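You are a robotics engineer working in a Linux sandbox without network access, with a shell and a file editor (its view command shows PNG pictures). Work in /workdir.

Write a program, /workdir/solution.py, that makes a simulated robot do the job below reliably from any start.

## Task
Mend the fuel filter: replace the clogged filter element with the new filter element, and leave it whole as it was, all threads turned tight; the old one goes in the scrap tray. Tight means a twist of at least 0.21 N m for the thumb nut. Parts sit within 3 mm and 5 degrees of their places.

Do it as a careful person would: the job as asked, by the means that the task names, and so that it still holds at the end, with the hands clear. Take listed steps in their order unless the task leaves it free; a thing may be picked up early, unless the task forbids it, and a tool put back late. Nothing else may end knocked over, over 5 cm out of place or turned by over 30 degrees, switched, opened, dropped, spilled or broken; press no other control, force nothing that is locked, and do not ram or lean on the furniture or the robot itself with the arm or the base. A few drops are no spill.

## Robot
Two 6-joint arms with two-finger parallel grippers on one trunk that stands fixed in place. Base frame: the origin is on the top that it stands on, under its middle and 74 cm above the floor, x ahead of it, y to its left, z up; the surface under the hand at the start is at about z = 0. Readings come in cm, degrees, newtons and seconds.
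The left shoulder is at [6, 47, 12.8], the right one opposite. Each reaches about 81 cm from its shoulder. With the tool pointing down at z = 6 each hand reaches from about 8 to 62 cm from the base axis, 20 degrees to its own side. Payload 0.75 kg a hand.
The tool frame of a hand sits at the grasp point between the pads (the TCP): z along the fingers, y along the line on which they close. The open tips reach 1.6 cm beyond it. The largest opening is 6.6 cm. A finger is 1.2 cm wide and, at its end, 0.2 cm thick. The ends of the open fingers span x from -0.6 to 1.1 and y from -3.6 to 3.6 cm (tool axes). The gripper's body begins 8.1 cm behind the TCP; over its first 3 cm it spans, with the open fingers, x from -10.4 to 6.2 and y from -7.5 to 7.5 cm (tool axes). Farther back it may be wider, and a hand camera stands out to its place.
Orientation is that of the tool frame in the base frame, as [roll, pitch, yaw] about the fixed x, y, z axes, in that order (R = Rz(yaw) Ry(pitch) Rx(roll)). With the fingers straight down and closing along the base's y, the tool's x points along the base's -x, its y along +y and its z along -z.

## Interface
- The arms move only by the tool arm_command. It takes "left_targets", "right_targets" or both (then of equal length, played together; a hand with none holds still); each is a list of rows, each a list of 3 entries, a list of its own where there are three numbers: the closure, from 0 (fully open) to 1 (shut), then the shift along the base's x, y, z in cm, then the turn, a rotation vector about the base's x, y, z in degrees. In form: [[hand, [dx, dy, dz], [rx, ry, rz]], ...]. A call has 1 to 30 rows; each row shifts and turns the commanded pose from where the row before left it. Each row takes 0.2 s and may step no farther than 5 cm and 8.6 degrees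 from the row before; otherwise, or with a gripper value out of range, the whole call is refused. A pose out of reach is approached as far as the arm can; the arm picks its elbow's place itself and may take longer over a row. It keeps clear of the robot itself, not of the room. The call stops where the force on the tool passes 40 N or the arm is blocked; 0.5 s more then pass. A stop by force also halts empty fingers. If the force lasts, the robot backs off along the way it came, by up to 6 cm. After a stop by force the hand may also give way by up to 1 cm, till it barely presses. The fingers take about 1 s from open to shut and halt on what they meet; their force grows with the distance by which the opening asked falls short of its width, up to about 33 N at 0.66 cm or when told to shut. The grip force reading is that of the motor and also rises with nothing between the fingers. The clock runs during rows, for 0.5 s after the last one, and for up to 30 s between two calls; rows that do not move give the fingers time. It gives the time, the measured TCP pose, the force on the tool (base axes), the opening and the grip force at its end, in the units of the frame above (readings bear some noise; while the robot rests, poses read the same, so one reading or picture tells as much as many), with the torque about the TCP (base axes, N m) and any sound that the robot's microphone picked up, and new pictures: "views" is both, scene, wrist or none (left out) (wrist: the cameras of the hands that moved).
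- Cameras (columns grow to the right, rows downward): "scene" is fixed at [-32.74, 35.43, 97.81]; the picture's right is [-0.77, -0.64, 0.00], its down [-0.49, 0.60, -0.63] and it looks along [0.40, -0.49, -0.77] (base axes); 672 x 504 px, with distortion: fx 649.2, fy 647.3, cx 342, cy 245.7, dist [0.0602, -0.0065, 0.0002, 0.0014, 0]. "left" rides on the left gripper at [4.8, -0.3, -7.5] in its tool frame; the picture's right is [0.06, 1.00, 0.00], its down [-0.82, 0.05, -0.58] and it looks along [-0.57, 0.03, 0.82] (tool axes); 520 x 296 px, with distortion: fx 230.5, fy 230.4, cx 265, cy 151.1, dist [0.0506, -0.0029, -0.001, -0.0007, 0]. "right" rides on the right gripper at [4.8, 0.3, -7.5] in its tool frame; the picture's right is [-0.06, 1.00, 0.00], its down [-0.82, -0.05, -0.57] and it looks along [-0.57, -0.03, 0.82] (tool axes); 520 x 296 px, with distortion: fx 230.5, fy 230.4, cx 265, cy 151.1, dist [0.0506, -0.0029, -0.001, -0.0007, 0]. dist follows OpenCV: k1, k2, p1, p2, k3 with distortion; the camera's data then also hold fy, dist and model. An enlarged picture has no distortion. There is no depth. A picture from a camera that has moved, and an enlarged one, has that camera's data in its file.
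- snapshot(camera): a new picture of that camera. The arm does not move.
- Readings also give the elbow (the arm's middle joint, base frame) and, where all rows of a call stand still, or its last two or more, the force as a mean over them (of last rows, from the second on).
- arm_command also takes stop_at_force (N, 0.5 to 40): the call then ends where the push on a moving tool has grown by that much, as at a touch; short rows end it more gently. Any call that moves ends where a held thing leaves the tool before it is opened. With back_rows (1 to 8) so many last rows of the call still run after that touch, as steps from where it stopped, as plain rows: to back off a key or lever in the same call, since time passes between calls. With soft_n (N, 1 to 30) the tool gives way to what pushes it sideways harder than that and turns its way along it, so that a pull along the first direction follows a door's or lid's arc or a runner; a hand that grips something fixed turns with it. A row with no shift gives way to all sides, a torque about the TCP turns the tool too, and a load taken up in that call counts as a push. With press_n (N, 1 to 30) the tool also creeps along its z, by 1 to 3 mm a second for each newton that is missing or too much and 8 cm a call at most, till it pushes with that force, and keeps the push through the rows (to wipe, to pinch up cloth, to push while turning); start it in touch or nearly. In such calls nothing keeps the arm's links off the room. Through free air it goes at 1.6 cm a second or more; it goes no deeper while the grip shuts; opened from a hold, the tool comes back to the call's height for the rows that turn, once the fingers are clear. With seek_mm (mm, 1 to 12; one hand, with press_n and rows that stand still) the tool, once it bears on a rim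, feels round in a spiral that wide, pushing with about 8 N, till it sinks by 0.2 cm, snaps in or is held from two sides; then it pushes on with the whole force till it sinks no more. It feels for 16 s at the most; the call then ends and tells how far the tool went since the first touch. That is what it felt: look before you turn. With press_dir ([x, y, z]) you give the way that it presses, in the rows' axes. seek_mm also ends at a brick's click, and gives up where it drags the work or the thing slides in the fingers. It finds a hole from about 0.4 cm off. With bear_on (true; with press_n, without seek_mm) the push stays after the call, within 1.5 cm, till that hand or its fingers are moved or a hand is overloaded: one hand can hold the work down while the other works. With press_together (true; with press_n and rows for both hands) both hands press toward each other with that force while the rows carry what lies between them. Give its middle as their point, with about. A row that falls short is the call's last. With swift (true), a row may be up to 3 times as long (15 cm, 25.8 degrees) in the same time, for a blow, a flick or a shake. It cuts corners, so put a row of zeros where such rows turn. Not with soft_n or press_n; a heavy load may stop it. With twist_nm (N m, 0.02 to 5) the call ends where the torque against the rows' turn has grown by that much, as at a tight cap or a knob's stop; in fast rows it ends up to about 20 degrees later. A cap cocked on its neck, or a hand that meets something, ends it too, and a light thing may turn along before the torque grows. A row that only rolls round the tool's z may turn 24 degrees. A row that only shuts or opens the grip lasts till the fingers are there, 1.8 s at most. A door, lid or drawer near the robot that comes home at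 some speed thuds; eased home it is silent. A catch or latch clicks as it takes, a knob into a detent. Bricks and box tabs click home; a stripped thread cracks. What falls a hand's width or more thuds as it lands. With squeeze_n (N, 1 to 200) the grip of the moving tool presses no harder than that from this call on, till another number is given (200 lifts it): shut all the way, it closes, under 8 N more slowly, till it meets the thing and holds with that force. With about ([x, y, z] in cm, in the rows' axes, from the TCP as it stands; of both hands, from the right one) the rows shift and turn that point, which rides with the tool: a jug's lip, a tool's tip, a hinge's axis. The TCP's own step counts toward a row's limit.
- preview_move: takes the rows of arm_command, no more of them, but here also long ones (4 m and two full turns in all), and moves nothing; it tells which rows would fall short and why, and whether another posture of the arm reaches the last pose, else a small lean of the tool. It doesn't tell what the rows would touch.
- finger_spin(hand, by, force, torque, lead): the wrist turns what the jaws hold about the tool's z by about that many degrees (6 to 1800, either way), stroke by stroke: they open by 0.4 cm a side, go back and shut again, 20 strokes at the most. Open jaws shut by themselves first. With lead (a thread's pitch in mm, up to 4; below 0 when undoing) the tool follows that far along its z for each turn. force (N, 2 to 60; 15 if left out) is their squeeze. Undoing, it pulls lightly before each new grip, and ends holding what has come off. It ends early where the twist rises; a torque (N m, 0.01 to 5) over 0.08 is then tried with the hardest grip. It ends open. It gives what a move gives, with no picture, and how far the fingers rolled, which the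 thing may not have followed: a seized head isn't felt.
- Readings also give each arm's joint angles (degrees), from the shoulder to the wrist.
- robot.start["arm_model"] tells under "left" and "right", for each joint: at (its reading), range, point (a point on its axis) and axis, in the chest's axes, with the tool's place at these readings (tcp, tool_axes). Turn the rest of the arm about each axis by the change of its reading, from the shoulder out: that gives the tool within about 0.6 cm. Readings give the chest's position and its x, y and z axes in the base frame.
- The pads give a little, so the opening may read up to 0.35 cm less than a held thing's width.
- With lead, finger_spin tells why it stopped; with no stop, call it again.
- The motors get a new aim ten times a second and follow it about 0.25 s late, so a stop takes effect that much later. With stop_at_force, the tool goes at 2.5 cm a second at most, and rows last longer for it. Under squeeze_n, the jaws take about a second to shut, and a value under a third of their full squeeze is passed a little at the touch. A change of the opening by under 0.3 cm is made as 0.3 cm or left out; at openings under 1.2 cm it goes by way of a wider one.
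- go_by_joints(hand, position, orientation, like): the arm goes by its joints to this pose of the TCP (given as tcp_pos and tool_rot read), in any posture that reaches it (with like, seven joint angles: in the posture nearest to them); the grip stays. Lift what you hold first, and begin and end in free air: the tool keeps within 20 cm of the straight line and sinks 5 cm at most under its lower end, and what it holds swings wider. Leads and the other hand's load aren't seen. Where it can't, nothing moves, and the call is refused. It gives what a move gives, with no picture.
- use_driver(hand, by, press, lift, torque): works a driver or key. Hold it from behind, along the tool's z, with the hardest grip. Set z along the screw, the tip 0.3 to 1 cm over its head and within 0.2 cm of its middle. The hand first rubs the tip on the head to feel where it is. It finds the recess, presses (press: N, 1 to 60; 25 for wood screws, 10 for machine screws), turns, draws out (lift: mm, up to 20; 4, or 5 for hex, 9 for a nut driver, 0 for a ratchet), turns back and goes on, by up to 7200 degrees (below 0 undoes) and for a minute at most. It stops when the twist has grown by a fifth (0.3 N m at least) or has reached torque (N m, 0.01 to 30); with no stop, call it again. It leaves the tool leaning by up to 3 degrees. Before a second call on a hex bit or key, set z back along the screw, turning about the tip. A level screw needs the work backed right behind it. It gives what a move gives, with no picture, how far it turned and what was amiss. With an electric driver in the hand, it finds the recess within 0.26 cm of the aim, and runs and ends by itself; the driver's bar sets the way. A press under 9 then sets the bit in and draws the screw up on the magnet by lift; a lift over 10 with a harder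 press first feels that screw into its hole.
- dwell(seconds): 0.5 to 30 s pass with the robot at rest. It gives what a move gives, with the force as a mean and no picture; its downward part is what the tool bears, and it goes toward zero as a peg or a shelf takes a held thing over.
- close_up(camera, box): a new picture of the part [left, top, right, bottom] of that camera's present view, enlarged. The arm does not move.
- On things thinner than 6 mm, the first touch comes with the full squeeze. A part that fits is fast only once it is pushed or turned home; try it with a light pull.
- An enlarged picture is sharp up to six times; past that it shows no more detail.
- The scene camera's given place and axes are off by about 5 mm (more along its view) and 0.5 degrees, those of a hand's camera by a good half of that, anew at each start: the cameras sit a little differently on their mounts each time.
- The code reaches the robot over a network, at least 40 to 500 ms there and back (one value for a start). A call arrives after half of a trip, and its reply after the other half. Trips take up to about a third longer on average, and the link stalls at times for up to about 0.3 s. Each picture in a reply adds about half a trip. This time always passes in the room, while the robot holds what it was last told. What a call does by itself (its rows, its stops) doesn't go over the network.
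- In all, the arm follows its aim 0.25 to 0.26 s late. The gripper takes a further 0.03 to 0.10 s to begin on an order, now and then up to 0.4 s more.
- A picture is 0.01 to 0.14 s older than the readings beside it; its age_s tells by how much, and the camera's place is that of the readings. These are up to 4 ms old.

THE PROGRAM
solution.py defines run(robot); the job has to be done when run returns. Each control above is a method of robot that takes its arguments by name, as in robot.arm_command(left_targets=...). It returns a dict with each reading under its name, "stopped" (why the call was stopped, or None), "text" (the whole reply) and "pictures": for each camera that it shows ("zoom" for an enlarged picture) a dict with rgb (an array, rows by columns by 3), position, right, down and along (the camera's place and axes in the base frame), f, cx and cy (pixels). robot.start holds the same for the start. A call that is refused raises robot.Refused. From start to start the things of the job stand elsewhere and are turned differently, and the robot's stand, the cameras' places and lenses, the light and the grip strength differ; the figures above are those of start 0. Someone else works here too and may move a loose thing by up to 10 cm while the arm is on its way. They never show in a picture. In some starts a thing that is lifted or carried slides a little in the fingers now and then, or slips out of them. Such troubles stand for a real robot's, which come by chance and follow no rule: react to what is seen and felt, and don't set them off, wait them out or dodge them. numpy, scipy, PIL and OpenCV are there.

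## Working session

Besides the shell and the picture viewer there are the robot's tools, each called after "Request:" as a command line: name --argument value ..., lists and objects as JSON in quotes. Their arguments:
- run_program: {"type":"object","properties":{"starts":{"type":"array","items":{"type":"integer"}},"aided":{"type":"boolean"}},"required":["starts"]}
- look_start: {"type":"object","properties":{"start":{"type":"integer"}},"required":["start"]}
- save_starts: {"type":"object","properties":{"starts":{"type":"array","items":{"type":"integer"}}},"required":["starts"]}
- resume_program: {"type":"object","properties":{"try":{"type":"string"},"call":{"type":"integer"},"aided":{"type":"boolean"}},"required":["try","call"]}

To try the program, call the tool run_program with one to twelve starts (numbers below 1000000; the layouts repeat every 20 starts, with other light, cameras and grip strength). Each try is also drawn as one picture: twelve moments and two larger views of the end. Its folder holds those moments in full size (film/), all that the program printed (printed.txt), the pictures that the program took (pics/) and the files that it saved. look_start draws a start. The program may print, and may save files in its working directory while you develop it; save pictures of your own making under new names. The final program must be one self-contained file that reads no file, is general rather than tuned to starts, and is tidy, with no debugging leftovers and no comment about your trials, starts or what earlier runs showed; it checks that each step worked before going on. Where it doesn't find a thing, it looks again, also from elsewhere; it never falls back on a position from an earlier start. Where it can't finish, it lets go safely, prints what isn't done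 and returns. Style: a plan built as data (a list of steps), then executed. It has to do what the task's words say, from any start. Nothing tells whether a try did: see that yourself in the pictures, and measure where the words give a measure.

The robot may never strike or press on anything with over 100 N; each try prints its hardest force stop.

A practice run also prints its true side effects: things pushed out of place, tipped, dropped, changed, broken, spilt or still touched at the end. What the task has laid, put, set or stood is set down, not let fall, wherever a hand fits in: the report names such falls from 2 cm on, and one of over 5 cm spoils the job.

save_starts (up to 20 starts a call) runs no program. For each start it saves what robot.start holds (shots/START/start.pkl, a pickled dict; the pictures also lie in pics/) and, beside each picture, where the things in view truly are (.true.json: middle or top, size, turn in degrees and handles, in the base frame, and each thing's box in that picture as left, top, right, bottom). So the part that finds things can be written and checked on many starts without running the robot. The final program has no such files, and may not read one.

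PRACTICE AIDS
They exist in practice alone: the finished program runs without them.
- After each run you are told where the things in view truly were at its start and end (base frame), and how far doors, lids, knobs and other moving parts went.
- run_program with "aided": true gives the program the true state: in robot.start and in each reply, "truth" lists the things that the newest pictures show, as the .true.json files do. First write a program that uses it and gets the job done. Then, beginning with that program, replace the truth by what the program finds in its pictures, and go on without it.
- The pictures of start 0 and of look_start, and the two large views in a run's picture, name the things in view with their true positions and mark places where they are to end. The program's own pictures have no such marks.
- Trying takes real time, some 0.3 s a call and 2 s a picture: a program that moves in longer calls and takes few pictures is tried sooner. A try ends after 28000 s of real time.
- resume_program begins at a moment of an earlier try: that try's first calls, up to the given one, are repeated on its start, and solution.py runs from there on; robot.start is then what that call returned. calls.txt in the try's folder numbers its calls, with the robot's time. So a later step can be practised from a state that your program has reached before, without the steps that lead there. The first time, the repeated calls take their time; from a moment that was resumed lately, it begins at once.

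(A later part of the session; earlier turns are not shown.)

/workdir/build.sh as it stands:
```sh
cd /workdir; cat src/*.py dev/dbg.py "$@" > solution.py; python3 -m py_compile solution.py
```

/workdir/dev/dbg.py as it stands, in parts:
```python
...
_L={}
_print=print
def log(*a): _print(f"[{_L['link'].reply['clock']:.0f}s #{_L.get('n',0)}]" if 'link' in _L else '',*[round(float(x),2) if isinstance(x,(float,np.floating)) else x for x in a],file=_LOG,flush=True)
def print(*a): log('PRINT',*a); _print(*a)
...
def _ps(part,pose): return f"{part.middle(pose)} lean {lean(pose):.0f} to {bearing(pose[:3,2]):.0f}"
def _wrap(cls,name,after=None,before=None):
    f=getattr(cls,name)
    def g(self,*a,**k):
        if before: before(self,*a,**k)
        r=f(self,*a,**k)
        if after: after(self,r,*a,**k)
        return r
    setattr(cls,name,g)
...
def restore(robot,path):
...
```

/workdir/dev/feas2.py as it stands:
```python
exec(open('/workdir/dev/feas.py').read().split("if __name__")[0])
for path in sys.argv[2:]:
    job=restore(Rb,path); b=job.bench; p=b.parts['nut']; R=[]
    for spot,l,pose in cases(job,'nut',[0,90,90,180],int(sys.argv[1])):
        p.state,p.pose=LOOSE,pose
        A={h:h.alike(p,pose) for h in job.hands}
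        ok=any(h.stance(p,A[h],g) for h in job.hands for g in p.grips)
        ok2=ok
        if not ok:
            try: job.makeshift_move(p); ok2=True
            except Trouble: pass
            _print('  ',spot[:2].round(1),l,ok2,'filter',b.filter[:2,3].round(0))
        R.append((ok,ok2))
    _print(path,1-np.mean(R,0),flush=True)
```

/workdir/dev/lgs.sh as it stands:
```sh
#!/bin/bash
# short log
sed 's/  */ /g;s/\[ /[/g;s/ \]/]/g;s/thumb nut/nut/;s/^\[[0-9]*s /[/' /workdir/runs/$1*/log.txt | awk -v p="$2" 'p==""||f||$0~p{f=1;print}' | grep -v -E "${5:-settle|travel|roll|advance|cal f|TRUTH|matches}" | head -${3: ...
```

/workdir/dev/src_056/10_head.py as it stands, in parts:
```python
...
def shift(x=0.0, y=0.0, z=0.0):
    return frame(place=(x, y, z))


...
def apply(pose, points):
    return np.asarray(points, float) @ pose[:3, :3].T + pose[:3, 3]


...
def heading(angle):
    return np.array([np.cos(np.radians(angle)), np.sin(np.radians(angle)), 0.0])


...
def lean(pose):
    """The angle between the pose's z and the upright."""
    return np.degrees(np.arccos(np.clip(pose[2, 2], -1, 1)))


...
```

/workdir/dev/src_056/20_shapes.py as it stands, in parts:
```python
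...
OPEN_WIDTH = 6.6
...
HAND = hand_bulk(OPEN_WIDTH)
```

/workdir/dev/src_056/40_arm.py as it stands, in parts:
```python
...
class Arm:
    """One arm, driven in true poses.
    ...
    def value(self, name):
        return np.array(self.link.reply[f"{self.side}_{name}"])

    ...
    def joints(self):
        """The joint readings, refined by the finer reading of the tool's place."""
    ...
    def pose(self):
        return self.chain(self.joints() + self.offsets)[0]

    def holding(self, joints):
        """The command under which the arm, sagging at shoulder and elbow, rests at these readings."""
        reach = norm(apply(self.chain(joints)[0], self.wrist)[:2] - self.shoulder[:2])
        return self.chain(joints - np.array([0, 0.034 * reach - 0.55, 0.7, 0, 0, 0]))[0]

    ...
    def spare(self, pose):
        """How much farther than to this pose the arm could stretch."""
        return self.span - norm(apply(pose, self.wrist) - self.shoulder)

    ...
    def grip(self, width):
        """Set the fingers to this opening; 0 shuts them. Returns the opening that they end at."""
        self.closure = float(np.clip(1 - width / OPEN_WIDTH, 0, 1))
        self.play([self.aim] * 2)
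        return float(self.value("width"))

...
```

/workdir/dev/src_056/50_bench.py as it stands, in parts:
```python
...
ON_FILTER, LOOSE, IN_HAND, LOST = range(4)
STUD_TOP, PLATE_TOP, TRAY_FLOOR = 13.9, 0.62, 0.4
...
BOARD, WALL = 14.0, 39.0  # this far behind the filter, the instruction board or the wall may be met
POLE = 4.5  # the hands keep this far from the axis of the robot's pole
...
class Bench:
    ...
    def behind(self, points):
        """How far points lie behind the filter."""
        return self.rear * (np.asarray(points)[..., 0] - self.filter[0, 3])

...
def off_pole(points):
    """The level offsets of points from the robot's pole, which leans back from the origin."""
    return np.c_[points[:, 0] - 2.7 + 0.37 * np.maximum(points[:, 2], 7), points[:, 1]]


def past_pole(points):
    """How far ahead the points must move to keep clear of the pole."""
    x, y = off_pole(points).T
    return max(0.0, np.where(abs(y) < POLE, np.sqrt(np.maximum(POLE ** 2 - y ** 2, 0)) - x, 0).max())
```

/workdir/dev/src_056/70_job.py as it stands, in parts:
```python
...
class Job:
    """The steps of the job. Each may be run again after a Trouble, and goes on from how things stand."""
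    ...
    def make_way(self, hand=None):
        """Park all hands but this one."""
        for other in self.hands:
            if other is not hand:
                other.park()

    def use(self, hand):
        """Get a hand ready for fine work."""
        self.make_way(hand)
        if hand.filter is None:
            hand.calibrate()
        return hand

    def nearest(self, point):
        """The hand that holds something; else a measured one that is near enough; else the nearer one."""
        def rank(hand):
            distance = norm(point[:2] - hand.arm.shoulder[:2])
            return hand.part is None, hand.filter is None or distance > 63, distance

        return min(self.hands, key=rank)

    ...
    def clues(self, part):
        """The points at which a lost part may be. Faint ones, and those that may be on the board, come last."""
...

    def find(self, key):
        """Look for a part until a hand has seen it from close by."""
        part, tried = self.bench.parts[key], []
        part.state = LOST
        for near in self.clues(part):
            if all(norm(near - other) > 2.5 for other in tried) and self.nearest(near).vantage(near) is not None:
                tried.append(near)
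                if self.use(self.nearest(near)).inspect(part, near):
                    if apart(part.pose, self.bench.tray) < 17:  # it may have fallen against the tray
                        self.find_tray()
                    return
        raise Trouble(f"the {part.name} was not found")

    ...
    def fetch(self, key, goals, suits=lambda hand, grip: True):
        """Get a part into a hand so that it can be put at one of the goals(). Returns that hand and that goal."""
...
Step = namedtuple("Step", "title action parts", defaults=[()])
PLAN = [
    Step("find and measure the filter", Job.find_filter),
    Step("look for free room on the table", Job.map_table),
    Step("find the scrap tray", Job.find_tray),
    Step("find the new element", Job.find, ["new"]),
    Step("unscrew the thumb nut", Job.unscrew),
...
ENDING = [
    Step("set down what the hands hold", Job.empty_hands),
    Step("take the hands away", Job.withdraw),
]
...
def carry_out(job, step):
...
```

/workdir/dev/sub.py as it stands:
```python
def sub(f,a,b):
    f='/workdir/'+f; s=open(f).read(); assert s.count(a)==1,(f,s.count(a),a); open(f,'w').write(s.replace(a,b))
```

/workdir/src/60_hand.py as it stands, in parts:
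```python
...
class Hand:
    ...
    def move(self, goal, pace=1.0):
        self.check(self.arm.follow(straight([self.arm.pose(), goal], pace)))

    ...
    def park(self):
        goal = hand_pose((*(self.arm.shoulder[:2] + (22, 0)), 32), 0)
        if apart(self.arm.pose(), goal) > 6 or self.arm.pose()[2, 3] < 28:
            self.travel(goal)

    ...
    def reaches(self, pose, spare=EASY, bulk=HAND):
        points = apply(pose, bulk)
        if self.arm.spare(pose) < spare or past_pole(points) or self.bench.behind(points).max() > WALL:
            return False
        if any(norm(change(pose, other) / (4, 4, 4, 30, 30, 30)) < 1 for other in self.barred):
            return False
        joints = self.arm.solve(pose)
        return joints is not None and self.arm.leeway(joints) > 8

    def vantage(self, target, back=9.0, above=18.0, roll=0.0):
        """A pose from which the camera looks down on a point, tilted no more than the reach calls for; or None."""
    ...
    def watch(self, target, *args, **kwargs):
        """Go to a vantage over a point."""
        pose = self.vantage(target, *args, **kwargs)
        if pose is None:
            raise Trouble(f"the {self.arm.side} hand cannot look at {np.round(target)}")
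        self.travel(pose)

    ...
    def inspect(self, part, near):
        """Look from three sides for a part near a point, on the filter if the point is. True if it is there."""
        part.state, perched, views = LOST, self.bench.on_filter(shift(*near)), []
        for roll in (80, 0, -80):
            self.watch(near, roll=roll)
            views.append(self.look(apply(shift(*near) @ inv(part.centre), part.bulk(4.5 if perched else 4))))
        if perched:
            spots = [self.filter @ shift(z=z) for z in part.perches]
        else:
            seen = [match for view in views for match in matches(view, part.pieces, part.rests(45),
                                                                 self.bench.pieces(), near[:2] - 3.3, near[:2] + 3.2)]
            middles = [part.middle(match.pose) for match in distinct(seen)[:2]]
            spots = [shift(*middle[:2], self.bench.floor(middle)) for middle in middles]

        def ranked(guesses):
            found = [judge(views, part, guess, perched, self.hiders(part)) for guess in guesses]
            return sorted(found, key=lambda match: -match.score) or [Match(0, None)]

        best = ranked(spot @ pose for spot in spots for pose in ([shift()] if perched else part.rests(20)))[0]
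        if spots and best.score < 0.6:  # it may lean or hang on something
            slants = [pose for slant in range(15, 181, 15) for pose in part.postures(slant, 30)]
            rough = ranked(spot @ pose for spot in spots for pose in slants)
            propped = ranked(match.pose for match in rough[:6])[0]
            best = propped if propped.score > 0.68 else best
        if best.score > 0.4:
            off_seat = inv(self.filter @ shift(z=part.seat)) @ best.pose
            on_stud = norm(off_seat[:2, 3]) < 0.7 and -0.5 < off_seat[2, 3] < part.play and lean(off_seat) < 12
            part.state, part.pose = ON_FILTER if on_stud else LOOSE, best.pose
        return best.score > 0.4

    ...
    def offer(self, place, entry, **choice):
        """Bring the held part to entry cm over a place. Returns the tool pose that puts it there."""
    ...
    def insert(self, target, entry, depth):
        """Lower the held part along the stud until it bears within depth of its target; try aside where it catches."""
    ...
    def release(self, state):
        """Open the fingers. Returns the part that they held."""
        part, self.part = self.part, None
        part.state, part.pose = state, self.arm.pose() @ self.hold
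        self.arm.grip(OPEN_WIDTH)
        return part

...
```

```bash
cd /workdir; for r in 059_start4002 059_start4005; do echo "#### $r"; dev/lgs.sh $r "hang 1.2" 62 175 "settle|travel|roll|cal f|matches|advance|measure|TRUTH|hold|closed"; done
```

```text
#### 059_start4002
[#186] ===== hang 1.2
[#186] next move cover left grip tilt 0 w 3.1 to [26.28 5.07 9.7] lean 0 to 0 goal cpu 0.6
[#217] released cover 3 [25.2 4.4 14.14] lean 0 to -139
[#218] ===== set the cover aside
[#224] judge [24.99 5.39 10.93] lean 19 to 23 score 0.26 [0.21, 0.27, 0.26]
[#224] judge [24.65 5.86 10.38] lean 66 to 90 score 0.25 [0.18, 0.3, 0.28]
[#224] judge [24.93 6.18 10.59] lean 104 to 60 score 0.24 [0.11, 0.25, 0.25]
[#224] inspected cover [26.28 5.07 9.7] False true [9.8, 33.2, 3.6] tilt 90 yaw 91.0
[#235] judge [9.29 32.98 3.7] lean 91 to 1 score 0.81 [0.87, 0.79, 0.77]
[#235] judge [7.39 32.88 3.7] lean 91 to -178 score 0.55 [0.34, 0.59, 0.54]
[#235] judge [8.61 32.27 3.7] lean 90 to -89 score 0.32 [0.3, 0.13, 0.34]
[#235] inspected cover [6. 28.8 3.7] True [9.29 32.98 3.7] lean 91 to 1 true [9.8, 33.2, 3.6] tilt 90 yaw 91.0
[#235] ===== hang 2.0
[#235] next move cover left grip tilt 60 w 3.1 to [15. 15. 2.9] lean 0 to 0 STOP cpu 9.1
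[#280] released cover 1 [15.33 14.67 3.16] lean 1 to 109
[#288] judge [15.46 15.14 2.9] lean 0 to -155 score 0.72 [0.73, 0.74, 0.62]
[#288] judge [15.15 15.92 3.18] lean 140 to 50 score 0.23 [0.18, 0.2, 0.29]
[#288] judge [15.19 16. 3.18] lean 139 to 163 score 0.22 [0.27, 0.21, 0.18]
[#288] inspected cover [15.33 14.67 2.9] True [15.46 15.14 2.9] lean 0 to -155 true [16.0, 15.4, 2.9] tilt 0 yaw 27.0
[#288] next move cover left grip tilt 0 w 3.1 to [26.28 5.07 9.7] lean 0 to 0 goal cpu 0.8
[#317] released cover 3 [28.1 6.01 14.12] lean 1 to -63
[#318] ===== set the cover aside
[#324] judge [27.84 6.07 11.74] lean 43 to 40 score 0.67 [0.6, 0.68, 0.72]
[#324] judge [26.88 5.33 10.49] lean 139 to -140 score 0.49 [0.46, 0.55, 0.45]
[#324] judge [27.15 6.37 10.23] lean 99 to 120 score 0.34 [0.42, 0.26, 0.3]
[#324] inspected cover [26.28 5.07 9.7] False true [28.4, 6.2, 11.7] tilt 42 yaw 27.0
[#334] inspected cover [33.3 -2.1 3.18] False true [28.4, 6.2, 11.7] tilt 42 yaw 27.0
[#341] judge [13.22 -47.44 3.7] lean 88 to -24 score 0.14 [0.17, 0.11, 0.19]
[#341] judge [13.11 -46.27 4.65] lean 61 to 2 score 0.12 [0.16, 0.13, 0.23]
[#341] judge [15.62 -45.3 4.36] lean 30 to -79 score 0.11 [0.16, 0.06, 0.07]
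[#341] inspected cover [19.2 -44.7 2.9] False true [28.4, 6.2, 11.7] tilt 42 yaw 27.0
[#349] TEXT ["left hand out of reach, approached as far as the arm can: row 22 (row 22: the arm would meet the robot's body; short by 2.5 cm and 2.0 degrees)"]
[#350] PRINT set the cover aside: the left arm was stopped
[#356] judge [27.85 6.1 11.77] lean 43 to 40 score 0.68 [0.6, 0.71, 0.71]
[#356] judge [26.9 5.3 10.48] lean 139 to -140 score 0.49 [0.48, 0.53, 0.28]
[#356] judge [26.81 5.58 11.14] lean 30 to 169 score 0.35 [0.42, 0.3, 0.24]
[#356] inspected cover [26.28 5.07 9.7] False true [28.4, 6.2, 11.7] tilt 42 yaw 27.0
[#365] inspected cover [33.6 -2.1 3.18] False true [28.4, 6.2, 11.7] tilt 42 yaw 27.0
[#372] inspected cover [19.2 -38.7 3.18] False true [28.4, 6.2, 11.7] tilt 42 yaw 27.0
[#380] TEXT ["left hand out of reach, approached as far as the arm can: row 11 (row 11: the arm would meet the robot's body; short by 0.7 cm and 0.0 degrees)"]
[#381] PRINT set the cover aside: the left arm was stopped
[#387] judge [27.82 6.08 11.79] lean 43 to 40 score 0.68 [0.6, 0.69, 0.72]
[#387] judge [26.87 5.31 10.47] lean 138 to -140 score 0.49 [0.46, 0.54, 0.35]
[#387] judge [26.63 6.06 9.83] lean 96 to 150 score 0.35 [0.36, 0.39, 0.26]
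[#387] inspected cover [26.28 5.07 9.7] False true [28.4, 6.2, 11.7] tilt 42 yaw 27.0
[#397] inspected cover [33.6 -1.8 3.18] False true [28.4, 6.2, 11.7] tilt 42 yaw 27.0
[#405] judge [12.88 -46.64 4.65] lean 58 to 1 score 0.17 [0.23, 0.15, 0.22]
[#405] judge [13.17 -47.6 3.7] lean 89 to -25 score 0.14 [0.19, 0.04, 0.17]
[#405] judge [13.83 -47.6 4.65] lean 60 to 43 score 0.09 [0.07, 0.1, 0.16]
[#405] inspected cover [18.9 -45.3 2.9] False true [28.4, 6.2, 11.7] tilt 42 yaw 27.0
[#413] TEXT ["left hand out of reach, approached as far as the arm can: row 7 (row 7: the arm would meet the robot's body; short by 0.8 cm and 2.0 degrees)"]
[#414] PRINT set the cover aside: the left arm was stopped
[#414] ===== take the hands away
#### 059_start4005
[#157] ===== hang 1.2
[#157] next move cover right grip tilt 0 w 3.1 to [16.18 -14.97 9.7] lean 0 to 0 goal cpu 0.5
[#190] released cover 3 [14.94 -15.3 14.22] lean 0 to -64
[#191] ===== set the cover aside
[#197] judge [14.35 -15.43 11.66] lean 43 to -167 score 0.72 [0.51, 0.74, 0.72]
[#197] judge [15.61 -15.15 10.35] lean 138 to 12 score 0.52 [0.34, 0.55, 0.51]
[#197] judge [14.37 -16.2 11.06] lean 85 to -120 score 0.32 [0.3, 0.37, 0.19]
[#197] inspected cover [16.18 -14.97 9.7] True [14.35 -15.43 11.66] lean 43 to -167 true [15.2, -15.4, 11.6] tilt 43 yaw -84.0
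[#197] next move cover right grip tilt -10 w 3.1 to [1.5 -16.5 2.9] lean 0 to 0 goal cpu 0.5
[#230] released cover 1 [1.46 -16.5 2.77] lean 0 to 108
[#232] ===== hang 2.0
[#232] next move cover right grip tilt 0 w 3.1 to [16.18 -14.97 9.7] lean 0 to 0 goal cpu 0.7
[#261] released cover 3 [17.93 -14.1 14.41] lean 0 to -60
[#262] ===== set the cover aside
[#268] judge [17.58 -13.79 11.61] lean 43 to 39 score 0.74 [0.79, 0.43, 0.7]
[#268] judge [16.64 -14.61 10.21] lean 140 to -140 score 0.54 [0.43, 0.4, 0.64]
[#268] judge [17.82 -13.8 11.21] lean 72 to 27 score 0.41 [0.44, 0.25, 0.4]
[#268] inspected cover [16.18 -14.97 9.7] True [17.58 -13.79 11.61] lean 43 to 39 true [18.4, -13.8, 11.7] tilt 42 yaw -75.0
[#268] next move cover right grip tilt 20 w 3.1 to [3. -15. 2.9] lean 0 to 0 goal cpu 0.7
[#301] released cover 1 [2.91 -14.77 2.93] lean 1 to -81
[#303] ===== hang 2.6
[#303] next move cover right grip tilt 0 w 3.1 to [16.18 -14.97 9.7] lean 0 to 0 goal cpu 0.6
[#333] released cover 3 [15.24 -12.53 14.11] lean 0 to 37
[#334] ===== set the cover aside
[#340] judge [15.69 -12.77 11.58] lean 38 to 102 score 0.7 [0.64, 0.45, 0.77]
[#340] judge [15.89 -13.92 10.03] lean 144 to -79 score 0.49 [0.52, 0.48, 0.48]
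[#340] judge [15.43 -12.61 11.11] lean 73 to 118 score 0.38 [0.32, 0.3, 0.46]
[#340] inspected cover [16.18 -14.97 9.7] True [15.69 -12.78 11.57] lean 38 to 102 true [16.6, -12.8, 11.7] tilt 37 yaw -24.0
[#340] next move cover right grip tilt 20 w 3.1 to [3. -15. 2.9] lean 0 to 0 goal cpu 0.8
[#373] released cover 1 [3. -14.76 2.9] lean 0 to -98
[#375] ===== hang 1.6
[#375] next move cover right grip tilt 0 w 3.1 to [16.18 -14.97 9.7] lean 0 to 0 goal cpu 0.6
[#408] released cover 3 [16.8 -16.37 14.21] lean 0 to -91
[#409] ===== set the cover aside
[#415] judge [16.59 -16.86 11.51] lean 43 to -75 score 0.68 [0.69, 0.55, 0.67]
[#415] judge [16.35 -15.57 10.2] lean 139 to 104 score 0.53 [0.42, 0.46, 0.6]
[#415] judge [16.97 -16.99 10.87] lean 81 to -57 score 0.39 [0.43, 0.29, 0.35]
[#415] inspected cover [16.18 -14.97 9.7] False true [17.5, -16.8, 11.7] tilt 42 yaw 0.0
[#423] judge [17.69 -13.74 4.32] lean 91 to -135 score 0.28 [0.17, 0.42, 0.19]
[#423] judge [16.97 -11.86 4.38] lean 15 to 30 score 0.27 [0.24, 0.34, 0.19]
[#423] judge [16.38 -12.56 3.88] lean 150 to -90 score 0.26 [0.27, 0.26, 0.19]
[#423] inspected cover [21. -9.3 3.7] False true [17.5, -16.8, 11.7] tilt 42 yaw 0.0
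[#440] calibrated left [16.92 -15.08 0.] -269.83 true [17.5, -16.8, 11.7]
[#446] inspected cover [0.6 21.9 3.7] False true [17.5, -16.8, 11.7] tilt 42 yaw 0.0
[#453] inspected cover [-1.2 23.7 3.7] False true [17.5, -16.8, 11.7] tilt 42 yaw 0.0
[#470] judge [-20.21 8.43 4.32] lean 74 to -180 score 0.19 [0.12, 0.45, 0.1]
[#470] judge [-20.94 8.37 3.82] lean 106 to 0 score 0.16 [0.07, 0.26, 0.11]
[#470] judge [-21.39 9.17 4.32] lean 75 to 93 score 0.11 [0.1, 0.11, 0.12]
[#470] inspected cover [-18. 9.9 3.7] False true [17.5, -16.8, 11.7] tilt 42 yaw 0.0
[#471] TEXT ["left hand out of reach, approached as far as the arm can: row 7 (row 7: the arm would meet the robot's body; short by 1.4 cm and 1.0 degrees)"]
[#472] PRINT set the cover aside: the left arm was stopped
[#473] TEXT ["left hand out of reach, approached as far as the arm can: row 4 (row 4: the arm would meet the robot's body; short by 1.2 cm and 1.0 degrees)"]
[#474] PRINT set the cover aside: the left arm was stopped
[#475] TEXT ["left hand out of reach, approached as far as the arm can: row 3 (row 3: the arm would meet the robot's body; short by 2.6 cm and 3.0 degrees)"]
[#476] PRINT set the cover aside: the left arm was stopped
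[#476] ===== take the hands away
```

```bash
cd /workdir; sed 's/  */ /g' runs/059_start4002/log.txt | awk '/#341\]/,/#351\]/' | grep -E "travel|TEXT|PRINT" | cut -c1-150; echo; sed 's/  */ /g' runs/059_start4002/log.txt | awk '/#372\]/,/#382\]/' | grep -E "travel|TEXT|PRINT" | cut -c1-150; echo;  sed 's/  */ /g' runs/059_start4005/log.txt | awk '/#453\]/,0' | grep -E "travel|TEXT|PRINT|=====" | cut -c1-150; sed -n '/def vantage/,/return None/p' src/60_hand.py; cat dev/pole.py | head -30
```

```text
[765s #342] travel right [ 27.99 -47.02 32. ] tilt 0 j6 1 err [ 0.12 0.03 -0.17 -0.05 0.5 -0.1 ]
[780s #345] travel left [-2.71 11.33 20.08] tilt 20 j6 -98 err [-0.14 0.21 -0.14 0.11 -0.24 0.08]
[785s #347] travel left [-9.92 16.67 21.7 ] tilt 0 j6 1 err [-0.07 0.17 0.14 -0.08 0.24 0.19]
[790s #349] TEXT ["left hand out of reach, approached as far as the arm can: row 22 (row 22: the arm would meet the robot's body; short by 2.5 cm and 
[791s #350] PRINT set the cover aside: the left arm was stopped
[797s #351] travel left [33.57 10.34 27.7 ] tilt 0 j6 -90 err [-0.03 0.03 0. -0.19 -0.51 0.4 ]

[886s #373] travel right [ 27.99 -47.02 32. ] tilt 0 j6 1 err [ 0.23 -0.08 -0.24 -0.17 0.63 -0.37]
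[902s #376] travel left [-3.03 9.94 20.08] tilt 20 j6 -97 err [-0.16 -0.18 -0.38 -0.39 -0.03 0.36]
[907s #378] travel left [-10.29 15.21 21.7 ] tilt 0 j6 1 err [-0.21 -0.19 -0.23 0.04 -0.22 -0.15]
[910s #380] TEXT ["left hand out of reach, approached as far as the arm can: row 11 (row 11: the arm would meet the robot's body; short by 0.7 cm and 
[911s #381] PRINT set the cover aside: the left arm was stopped
[916s #382] travel left [33.57 10.34 27.7 ] tilt 0 j6 -90 err [-0.13 0.18 0.2 -0.24 -0.3 0.27]

[929s #455] travel left [27.97 47. 32. ] tilt 0 j6 -4 err [-0.08 -0.07 0.17 -0.27 -0.55 -0.19]
[937s #457] travel right [ 11.24 -13.14 27. ] tilt 0 j6 97 err [ 0.08 0.35 0.39 0.9 -0.58 0.45]
[947s #460] travel right [ 22.6 -17.02 27. ] tilt 0 j6 -103 err [-0.05 0.02 0.2 -0.27 0.41 0.46]
[960s #463] travel right [ 28.01 -47. 32. ] tilt 0 j6 -2 err [ 0.02 0.21 0.35 -0.01 -0.5 0.2 ]
[969s #465] travel left [-6.42 11.49 20.08] tilt 20 j6 -102 err [-0.03 0.05 -0.49 0.58 -0.29 0.22]
[974s #467] travel left [-13.12 17.46 21.7 ] tilt 0 j6 -3 err [ 0.07 -0.12 -0.08 0.18 -0.36 0.11]
[978s #469] travel left [-24.6 16.02 21.7 ] tilt 0 j6 88 err [-0.09 -0.05 0.01 -0.03 0.46 -0.27]
[1008s #471] TEXT ["left hand out of reach, approached as far as the arm can: row 7 (row 7: the arm would meet the robot's body; short by 1.4 cm and 1
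[1009s #472] PRINT set the cover aside: the left arm was stopped
[1011s #473] TEXT ["left hand out of reach, approached as far as the arm can: row 4 (row 4: the arm would meet the robot's body; short by 1.2 cm and 1
[1012s #474] PRINT set the cover aside: the left arm was stopped
[1013s #475] TEXT ["left hand out of reach, approached as far as the arm can: row 3 (row 3: the arm would meet the robot's body; short by 2.6 cm and 3
[1014s #476] PRINT set the cover aside: the left arm was stopped
[1014s #476] ===== set down what the hands hold
[1014s #476] ===== take the hands away
[1025s #479] travel left [27.97 47. 32. ] tilt 0 j6 -4 err [ 0.14 0.22 0.36 -0.05 -0.3 0.17]
    def vantage(self, target, back=9.0, above=18.0, roll=0.0):
        """A pose from which the camera looks down on a point, tilted no more than the reach calls for; or None."""
        for share in (1, 0.5, 0):
            for tilt in (0, 10, 20, 30, 40):
                pose = self.raised(shift(*target) @ turn(z=self.arm.facing(target)) @ turn(y=-tilt) @
                                   turn(z=-share * roll) @ hand_pose((-back, 0, above), 0))
                if self.reaches(pose):
                    return pose
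        return None
exec(open('/workdir/dev/lib.py').read())
import re
D=[]
for x,z,yaw,t in pickle.load(open('runs/031_start0/pole.pkl','rb')):
    m=re.search(r'\(row (\d+).*?short by ([\d.]+)',t)
    if m: D.append((x,z,yaw,-25+int(m[1])-3-float(m[2])))
def gap(p,P):
    return np.hypot((P[:,0]-p[0]-p[1]*np.maximum(P[:,2],p[2])),P[:,1]).min()
def res(p): return [gap(p,apply(hand_pose((x,y,z),yaw),HAND))-p[3] for x,z,yaw,y in D]
r=least_squares(res,[3,-.4,7,4]); print(r.x); 
for d,e in zip(D,r.fun): print(np.round(d),round(e,1),end=' | ')
```

```bash
cd /workdir; python3 - <<'E'
import sys; sys.path.insert(0,'dev')
from sub import sub
sub('src/60_hand.py',"best = propped if propped.score > 0.68 else best","best = propped if propped.score > max(best.score, 0.4) + 0.15 else best")
sub('src/60_hand.py','''        if self.arm.spare(pose) < spare or past_pole(points) or self.bench.behind(points).max() > WALL:
            return False
''','''        if self.arm.spare(pose) < spare or self.bench.behind(points).max() > WALL:
            return False
        if past_pole(points) or trapped(points, self.arm.shoulder):
            return False
''')
sub('src/50_bench.py','''def past_pole(points):''','''def trapped(points, shoulder):
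    """Whether some of the higher points are behind the pole, and would meet it in a swing about the shoulder."""
    offsets, spokes = off_pole(points), points[:, :2] - shoulder[:2]
    gaps = norm(spokes - offsets, axis=1) - norm(spokes, axis=1)
    return ((offsets[:, 0] < 0) & (points[:, 2] > 15) & (gaps < POLE + 2.5)).any()


def past_pole(points):''')
sub('src/70_job.py','''    def find(self, key):
        """Look for a part until a hand has seen it from close by."""
        part, tried = self.bench.parts[key], []
        part.state = LOST
        for near in self.clues(part):
            if all(norm(near - other) > 2.5 for other in tried) and self.nearest(near).vantage(near) is not None:
                tried.append(near)
                if self.use(self.nearest(near)).inspect(part, near):
''','''    def sees_part(self, part, near):
        hand = self.nearest(near)
        try:
            return hand.vantage(near) is not None and self.use(hand).inspect(part, near)
        except Trouble as trouble:
            print(f"Looking elsewhere for the {part.name}: {trouble}")
            return False

    def find(self, key):
        """Look for a part until a hand has seen it from close by."""
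        part, tried = self.bench.parts[key], []
        part.state = LOST
        for near in self.clues(part):
            if all(norm(near - other) > 2.5 for other in tried):
                tried.append(near)
                if self.sees_part(part, near):
''')
E
cat > dev/t16.py <<'E'
exec(open('/workdir/dev/feas.py').read().split("if __name__")[0])
job=restore(Rb,sys.argv[1]); h=job.hands[0]
for x in range(-20,11,5):
    row=[]
    for y in (0,4,8,12,16,22):
        v=[h.vantage(np.array([x,y,2.]),roll=r) for r in(80,0,-80)]
        row.append('/'.join('--' if p is None else f'{180-lean(p):2.0f}' for p in v))
    _print(f'{x:4d}',*row,sep='  ')
E
python3 dev/t16.py runs/059_start4005/state_157.pkl; timeout 500 python3 dev/feas2.py 150 runs/053_start0/state_118.pkl | tail -1
```

```text
 -20  40/--/40  30/30/30  40/20/40  30/10/30  20/10/20  10/ 0/10
 -15  30/30/30  40/20/40  30/10/30  20/10/20  10/ 0/10   0/ 0/ 0
 -10  30/30/30  20/20/30  10/10/20  10/ 0/20   0/ 0/10   0/ 0/ 0
  -5  20/20/40  10/10/30   0/10/20   0/ 0/10   0/ 0/ 0   0/ 0/ 0
   0   0/ 0/40   0/ 0/30   0/ 0/20   0/ 0/10   0/ 0/ 0   0/ 0/ 0
   5   0/ 0/40   0/ 0/30   0/ 0/20   0/ 0/10   0/ 0/ 0   0/ 0/ 0
  10   0/ 0/40   0/ 0/20   0/ 0/10   0/ 0/ 0   0/ 0/ 0   0/ 0/ 0
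runs/053_start0/state_118.pkl [0.23 0.15]
```

```bash
cd /workdir; python3 - <<'E'
import sys; sys.path.insert(0,'dev')
from sub import sub
sub('src/60_hand.py','''        if self.arm.spare(pose) < spare or self.bench.behind(points).max() > WALL:
            return False
        if past_pole(points) or trapped(points, self.arm.shoulder):
            return False
''','''        if self.arm.spare(pose) < spare or past_pole(points) or self.bench.behind(points).max() > WALL:
            return False
''')
sub('src/60_hand.py','''                if self.reaches(pose):
                    return pose''','''                if self.reaches(pose) and not trapped(apply(pose, HAND), self.arm.shoulder):
                    return pose''')
sub('src/50_bench.py','''    """Whether some of the higher points are behind the pole, and would meet it in a swing about the shoulder."""''','''    """Whether some of the points are behind the pole, and would meet it in a swing about the shoulder."""''')
sub('src/50_bench.py',"((offsets[:, 0] < 0) & (points[:, 2] > 15) & (gaps < POLE + 2.5)).any()","((offsets[:, 0] < 0) & (gaps < POLE + 2.5)).any()")
E
python3 dev/t16.py runs/059_start4005/state_157.pkl
cat > dev/t17.py <<'E'
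# staged: looks behind the pole, then parts let go off-centre over the stud
def _peek(job):
    for hand,s in zip(job.hands,(1,-1)):
        job.make_way(hand)
        for x,y in((-18,9.9),(-9,8),(-12,2),(-5,5),(-20,16)):
            for roll in(80,0,-80):
                try: hand.watch(np.array([x,s*y,3.]),roll=roll)
                except Trouble as t: print('peek',hand.arm.side,x,y,roll,t)
            try: hand.park()
            except Trouble as t: print('park',hand.arm.side,x,y,t)
def _hang(job,key,off,ang,z):
    part=job.bench.parts[key]
    hand,_=job.fetch(key,lambda:[job.bench.filter@shift(z=part.seat)],lambda h,g:0<=g.tilt<=30)
    t=hand.offer(hand.filter@shift(z=part.seat),STUD_TOP+.8-part.seat)
    hand.move(shift(*off*heading(ang)[:2],STUD_TOP+.8-part.seat)@t@inv(hand.hold)); hand.move(shift(*off*heading(ang)[:2],z-part.seat)@t@inv(hand.hold))
    hand.release(LOST); hand.move(shift(z=6)@hand.arm.pose())
STAGE=PLAN[:7]+[Step('peek',_peek)]+[Step('hang cover',_hang,['cover',2.0,30,11.3]),PLAN[6],PLAN[7],Step('hang new',_hang,['new',3.3,200,8.5]),PLAN[8],Step('hang cover',_hang,['cover',1.6,290,11.3])]+PLAN[9:]
ATTEMPTS=4
def run(robot):
    job=Job(robot)
    for step in STAGE:
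        if not carry_out(job,step): break
    carry_out(job,ENDING[0]); carry_out(job,ENDING[1])
E
./build.sh dev/t17.py
```

```text
 -20  --/--/--  30/30/30  40/20/40  30/10/30  20/10/20  10/ 0/10
 -15  30/30/30  40/20/40  30/10/30  20/10/20  10/ 0/10   0/ 0/ 0
 -10  30/30/30  20/20/30  10/10/20  10/ 0/20   0/ 0/10   0/ 0/ 0
  -5  20/20/40  10/10/30   0/10/20   0/ 0/10   0/ 0/ 0   0/ 0/ 0
   0   0/ 0/40   0/ 0/30   0/ 0/20   0/ 0/10   0/ 0/ 0   0/ 0/ 0
   5   0/ 0/40   0/ 0/30   0/ 0/20   0/ 0/10   0/ 0/ 0   0/ 0/ 0
  10   0/ 0/40   0/ 0/20   0/ 0/10   0/ 0/ 0   0/ 0/ 0   0/ 0/ 0
```

Request:
run_program --starts '[4002,4005]' --aided true

```text
start 4002: the program ran to its end; ended at 1660 s after 839 calls; force stops 0; side effects: none; picture: runs/060_start4002/film.png
truly, at the start (base frame, cm): new filter element middle [30.6, -14.7, 4.1], turned -28.0 degrees; filter cover middle [27.0, 5.0, 9.7], turned -90.0 degrees; thumb nut middle [27.0, 5.0, 13.5], turned -90.0 degrees; scrap top [30.0, 26.0, 0.4], turned -90.0 degrees; scrap tray middle [30.0, 26.0, 1.8], turned -90.0 degrees; leaflet middle [54.0, 9.1, 13.3], turned -86.0 degrees; valve pack middle [29.4, 41.0, 1.1], turned 180.0 degrees
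truly, at the end (base frame, cm): filter cover middle [27.0, 5.0, 9.7], turned -47.0 degrees; thumb nut middle [27.0, 5.0, 13.5], turned 27.0 degrees; clogged filter element middle [29.7, 27.4, 4.5], turned -65.0 degrees; scrap top [30.1, 26.0, 0.4], turned -90.0 degrees; valve pack middle [29.4, 41.0, 1.1], turned 180.0 degrees; scrap tray middle [30.1, 26.0, 1.8], turned -90.0 degrees; duct tape middle [59.0, -50.0, 2.4], turned -30.0 degrees

start 4005: the program ran to its end; ended at 1502 s after 768 calls; force stops 0; side effects: none; picture: runs/060_start4005/film.png
truly, at the start (base frame, cm): new filter element middle [7.7, -24.8, 4.1], turned -128.0 degrees; filter cover middle [17.0, -15.0, 9.7], turned -90.0 degrees; thumb nut middle [17.0, -15.0, 13.5], turned -90.0 degrees; scrap top [20.0, 6.0, 0.4], turned -90.0 degrees; leaflet middle [42.8, -26.3, 13.3], turned -101.0 degrees; valve pack middle [19.4, 21.0, 1.1], turned 180.0 degrees; duct tape middle [49.0, -70.0, 2.4], turned -30.0 degrees
truly, at the end (base frame, cm): filter cover middle [16.9, -15.0, 9.7], turned -27.0 degrees; thumb nut middle [17.0, -15.0, 13.5], turned 61.0 degrees; clogged filter element middle [19.9, 7.8, 4.5], turned -89.0 degrees; scrap top [20.0, 6.1, 0.4], turned -90.0 degrees; leaflet middle [42.8, -26.3, 13.3], turned -101.0 degrees; valve pack middle [19.4, 21.0, 1.1], turned 180.0 degrees; duct tape middle [49.0, -70.0, 2.4], turned -30.0 degrees
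```

```bash
cd /workdir; for r in 060_start4002 060_start4005; do echo "#### $r"; dev/lgs.sh $r "peek" 60 165 "settle|travel|roll|cal f|matches|advance|measure|TRUTH|hold|closed|judge|comes|tray"; done
```

```text
#### 060_start4002
[#185] ===== peek
[#245] ===== hang cover
[#245] next move cover left grip tilt 0 w 3.1 to [26.26 5.05 9.7] lean 0 to 0 goal cpu 0.8
[#273] released cover 3 [28.18 5.96 14.35] lean 0 to 116
[#274] ===== set the cover aside
[#280] inspected cover [26.26 5.05 9.7] True [27.93 5.97 11.92] lean 39 to 32 true [28.6, 6.0, 11.7] tilt 42 yaw -89.0
[#280] next move cover left grip tilt 20 w 3.1 to [15. 15. 2.9] lean 0 to 0 goal cpu 0.6
[#318] released cover 1 [15.16 14.66 3.06] lean 1 to 103
[#324] next move clogged element left grip tilt 0 w 5.3 to [29.1 27.3 4.5] lean 0 to 0 goal cpu 1.6
[#367] released clogged element 1 [29.18 27.27 4.63] lean 0 to 141
[#373] ===== hang new
[#373] next move new element right grip tilt 20 w 5.3 to [26.26 5.05 5.9] lean 0 to 0 goal cpu 0.8
[#403] released new element 3 [23.22 3.92 12.61] lean 0 to -150
[#404] ===== put the new element in
[#413] inspected new element [26.26 5.05 5.9] False true [16.6, 1.5, 2.7] tilt 90 yaw -65.0
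[#421] inspected new element [15.9 3. 2.7] True [16.02 1.3 2.7] lean 88 to 25 true [16.6, 1.5, 2.7] tilt 90 yaw -65.0
[#421] next move new element right grip tilt -90 w 5.3 to [18. -12. 2.7] lean 90 to 90 STOP cpu 7.2
[#466] released new element 1 [18.07 -12.01 2.87] lean 90 to -90
[#473] inspected new element [18.07 -12.01 2.7] True [18.12 -12. 2.7] lean 90 to 90 true [18.9, -12.0, 2.6] tilt 90 yaw 0.0
[#473] next move new element right grip tilt 60 w 5.3 to [12. -3. 4.1] lean 0 to 0 STOP cpu 6.6
[#518] released new element 1 [12.01 -2.55 4.19] lean 2 to -86
[#526] inspected new element [12.01 -2.55 4.1] True [11.97 -2.5 4.1] lean 0 to -177 true [12.7, -2.5, 4.1] tilt 180 yaw -53.0
[#526] next move new element left grip tilt 0 w 5.3 to [26.26 5.05 5.9] lean 0 to 0 goal cpu 1.1
[#592] released new element 0 [26.42 4.88 6.14] lean 0 to -98
[#595] seated new element True [(0.86, [0.07, -0.11, -0.03, 0.38, 0.25, 0.08]), (0.67, [-0.06, 0.13, -0.02, -1.33, -0.65, 0.0])] true [27.0, 5.1, 5.9] tilt 180 yaw -
[#595] ===== hang cover
[#595] next move cover left grip tilt 0 w 3.1 to [26.26 5.05 9.7] lean 0 to 0 goal cpu 0.8
[#626] released cover 3 [27.07 3.31 14.12] lean 0 to 101
[#627] ===== put the cover on
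[#633] inspected cover [26.26 5.05 9.7] True [26.72 3.13 11.55] lean 44 to -81 true [27.3, 3.2, 11.6] tilt 43 yaw -179.0
[#633] next move cover right grip tilt 20 w 3.1 to [26.26 5.05 9.7] lean 0 to 0 goal cpu 0.9
[#698] released cover 0 [26.26 5.06 9.81] lean 0 to -72
[#701] seated cover True [(0.83, [0.04, 0.02, -0.04, 0.01, 0.1, -0.06]), (0.71, [-0.04, -0.02, 0.02, -0.66, -0.09, 0.0])] true [27.0, 5.0, 9.7] tilt 0 yaw -47.0
[#701] ===== start the nut on its thread
[#701] next move nut left grip tilt 0 w 3.1 to [26.26 5.05 14.8] lean 0 to 0 goal cpu 0.8
[#738] ===== turn the nut tight
[#832] seated nut True [(0.8, [-0.03, -0.06, 0.0, 0.16, -0.17, 0.03]), (0.86, [0.06, 0.01, -0.01, 0.79, 0.28, 0.0])] true [27.0, 5.0, 13.5] tilt 0 yaw 27.0
[#836] ===== take the hands away
#### 060_start4005
[#165] ===== peek
[#227] ===== hang cover
[#227] next move cover right grip tilt 0 w 3.1 to [16.17 -15. 9.7] lean 0 to 0 goal cpu 0.7
[#254] released cover 3 [17.91 -14.05 14.34] lean 0 to -172
[#255] ===== set the cover aside
[#261] inspected cover [16.17 -15. 9.7] True [17.6 -13.88 11.61] lean 43 to 39 true [18.5, -13.9, 11.7] tilt 42 yaw -77.0
[#261] next move cover right grip tilt 20 w 3.1 to [3. -15. 2.9] lean 0 to 0 goal cpu 0.8
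[#299] released cover 1 [2.94 -14.64 2.92] lean 1 to -86
[#305] next move clogged element right grip tilt 10 w 5.3 to [18.9 7.5 4.5] lean 0 to 0 goal cpu 2.6
[#351] released clogged element 1 [18.78 7.71 4.45] lean 1 to -111
[#357] ===== hang new
[#357] next move new element right grip tilt 0 w 5.3 to [16.17 -15. 5.9] lean 0 to 0 goal cpu 0.7
[#392] released new element 3 [13.08 -15.97 12.82] lean 0 to -108
[#393] ===== put the new element in
[#399] inspected new element [16.17 -15. 5.9] False true [8.2, -21.8, 2.7] tilt 90 yaw 154.0
[#412] inspected new element [7.5 -21.6 2.7] True [7.49 -21.9 2.7] lean 91 to 64 true [8.2, -21.8, 2.7] tilt 90 yaw 154.0
[#412] next move new element right grip tilt -60 w 5.3 to [12. -31.5 4.1] lean 0 to 0 STOP cpu 7.2
[#452] released new element 1 [11.94 -31.57 4.06] lean 0 to 19
[#460] inspected new element [11.94 -31.57 4.1] True [11.72 -31.49 4.1] lean 0 to -66 true [12.4, -31.4, 4.1] tilt 0 yaw 171.0
[#460] next move new element right grip tilt 0 w 5.3 to [16.17 -15. 5.9] lean 0 to 0 goal cpu 0.7
[#520] released new element 0 [16.21 -14.95 6.01] lean 0 to -102
[#523] seated new element True [(0.9, [0.07, 0.1, 0.0, -0.36, 0.22, -0.09]), (0.67, [-0.06, -0.06, 0.02, 1.14, -0.05, -0.0])] true [17.0, -14.9, 5.9] tilt 0 yaw 173.
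[#523] ===== hang cover
[#523] next move cover right grip tilt 0 w 3.1 to [16.17 -15. 9.7] lean 0 to 0 goal cpu 0.5
[#553] released cover 3 [16.63 -16.58 14.26] lean 0 to -142
[#554] ===== put the cover on
[#560] inspected cover [16.17 -15. 9.7] True [16.44 -16.87 11.51] lean 44 to -79 true [17.3, -16.8, 11.6] tilt 43 yaw -17.0
[#560] next move cover right grip tilt 0 w 3.1 to [16.17 -15. 9.7] lean 0 to 0 goal cpu 0.6
[#607] released cover 0 [16.21 -15.01 9.74] lean 0 to -114
[#610] seated cover True [(0.86, [0.02, -0.0, -0.01, 0.15, -0.04, -0.04]), (0.72, [-0.02, 0.03, -0.01, -0.19, 0.34, 0.0])] true [17.0, -15.0, 9.7] tilt 0 yaw -27.0
[#610] ===== start the nut on its thread
[#610] next move nut right grip tilt 0 w 3.1 to [16.17 -15. 14.8] lean 0 to 0 goal cpu 0.5
[#669] ===== turn the nut tight
[#761] seated nut True [(0.83, [-0.02, 0.02, -0.05, 0.08, -0.29, -0.04]), (0.83, [0.07, 0.02, 0.08, -0.19, 0.39, -0.0])] true [17.0, -15.0, 13.5] tilt 0 yaw 61.0
[#765] ===== take the hands away
```

```bash
cd /workdir; rm -rf dev/src_060; cp -r src dev/src_060; cat > dev/stress.py <<'E'
# stress: open the fingers at random moments of a carry
_S=dict(left=3,d=None,rng=None)
def _arm_drop(s,part,grip):
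    if _S['rng'] is None: _S['rng']=np.random.default_rng(int(abs(s.arm.offsets).sum()*1e6)%2**31)
    r=_S['rng']; _S['d']=None
    if _S['left'] and r.random()<0.45: _S['d']=r.uniform(2.5,14) if r.random()<0.45 else r.uniform(10,45)
_wrap(Hand,'lift',None,_arm_drop)
_wrap(Hand,'advance',None,lambda *a,**k:_S.update(d=None))
_send=Arm.send
def _s(self,rows,**o):
    h=[h for h in _L['job'].hands if h.arm is self and h.part] if 'job' in _L else []
    if h and _S['d'] is not None:
        for k,row in enumerate(rows):
            _S['d']-=norm(row[1])
            if _S['d']<0:
                c=float(np.clip(1-(h[0].grip.width+1.2)/OPEN_WIDTH,0,1)); _S['d']=None; _S['left']-=1
                _send(self,rows[:k]+[[c,r[1],r[2]] for r in rows[k:k+2]]+[[c,[0,0,0],[0,0,0]]]*2)
                log('DROP',h[0].part.name,_ps(h[0].part,self.pose()@h[0].hold),'filter',h[0].filter[:2,3])
                self.aim=self.holding(self.joints()); self.emptied=True; return False
    return _send(self,rows,**o)
Arm.send=_s
_wrap(Hand,'move',lambda s,r,g,p=0: log('  pull',s.arm.value('contact_force')) if p==0.2 else None)
E
./build.sh dev/stress.py
```

```text
(no output)
```

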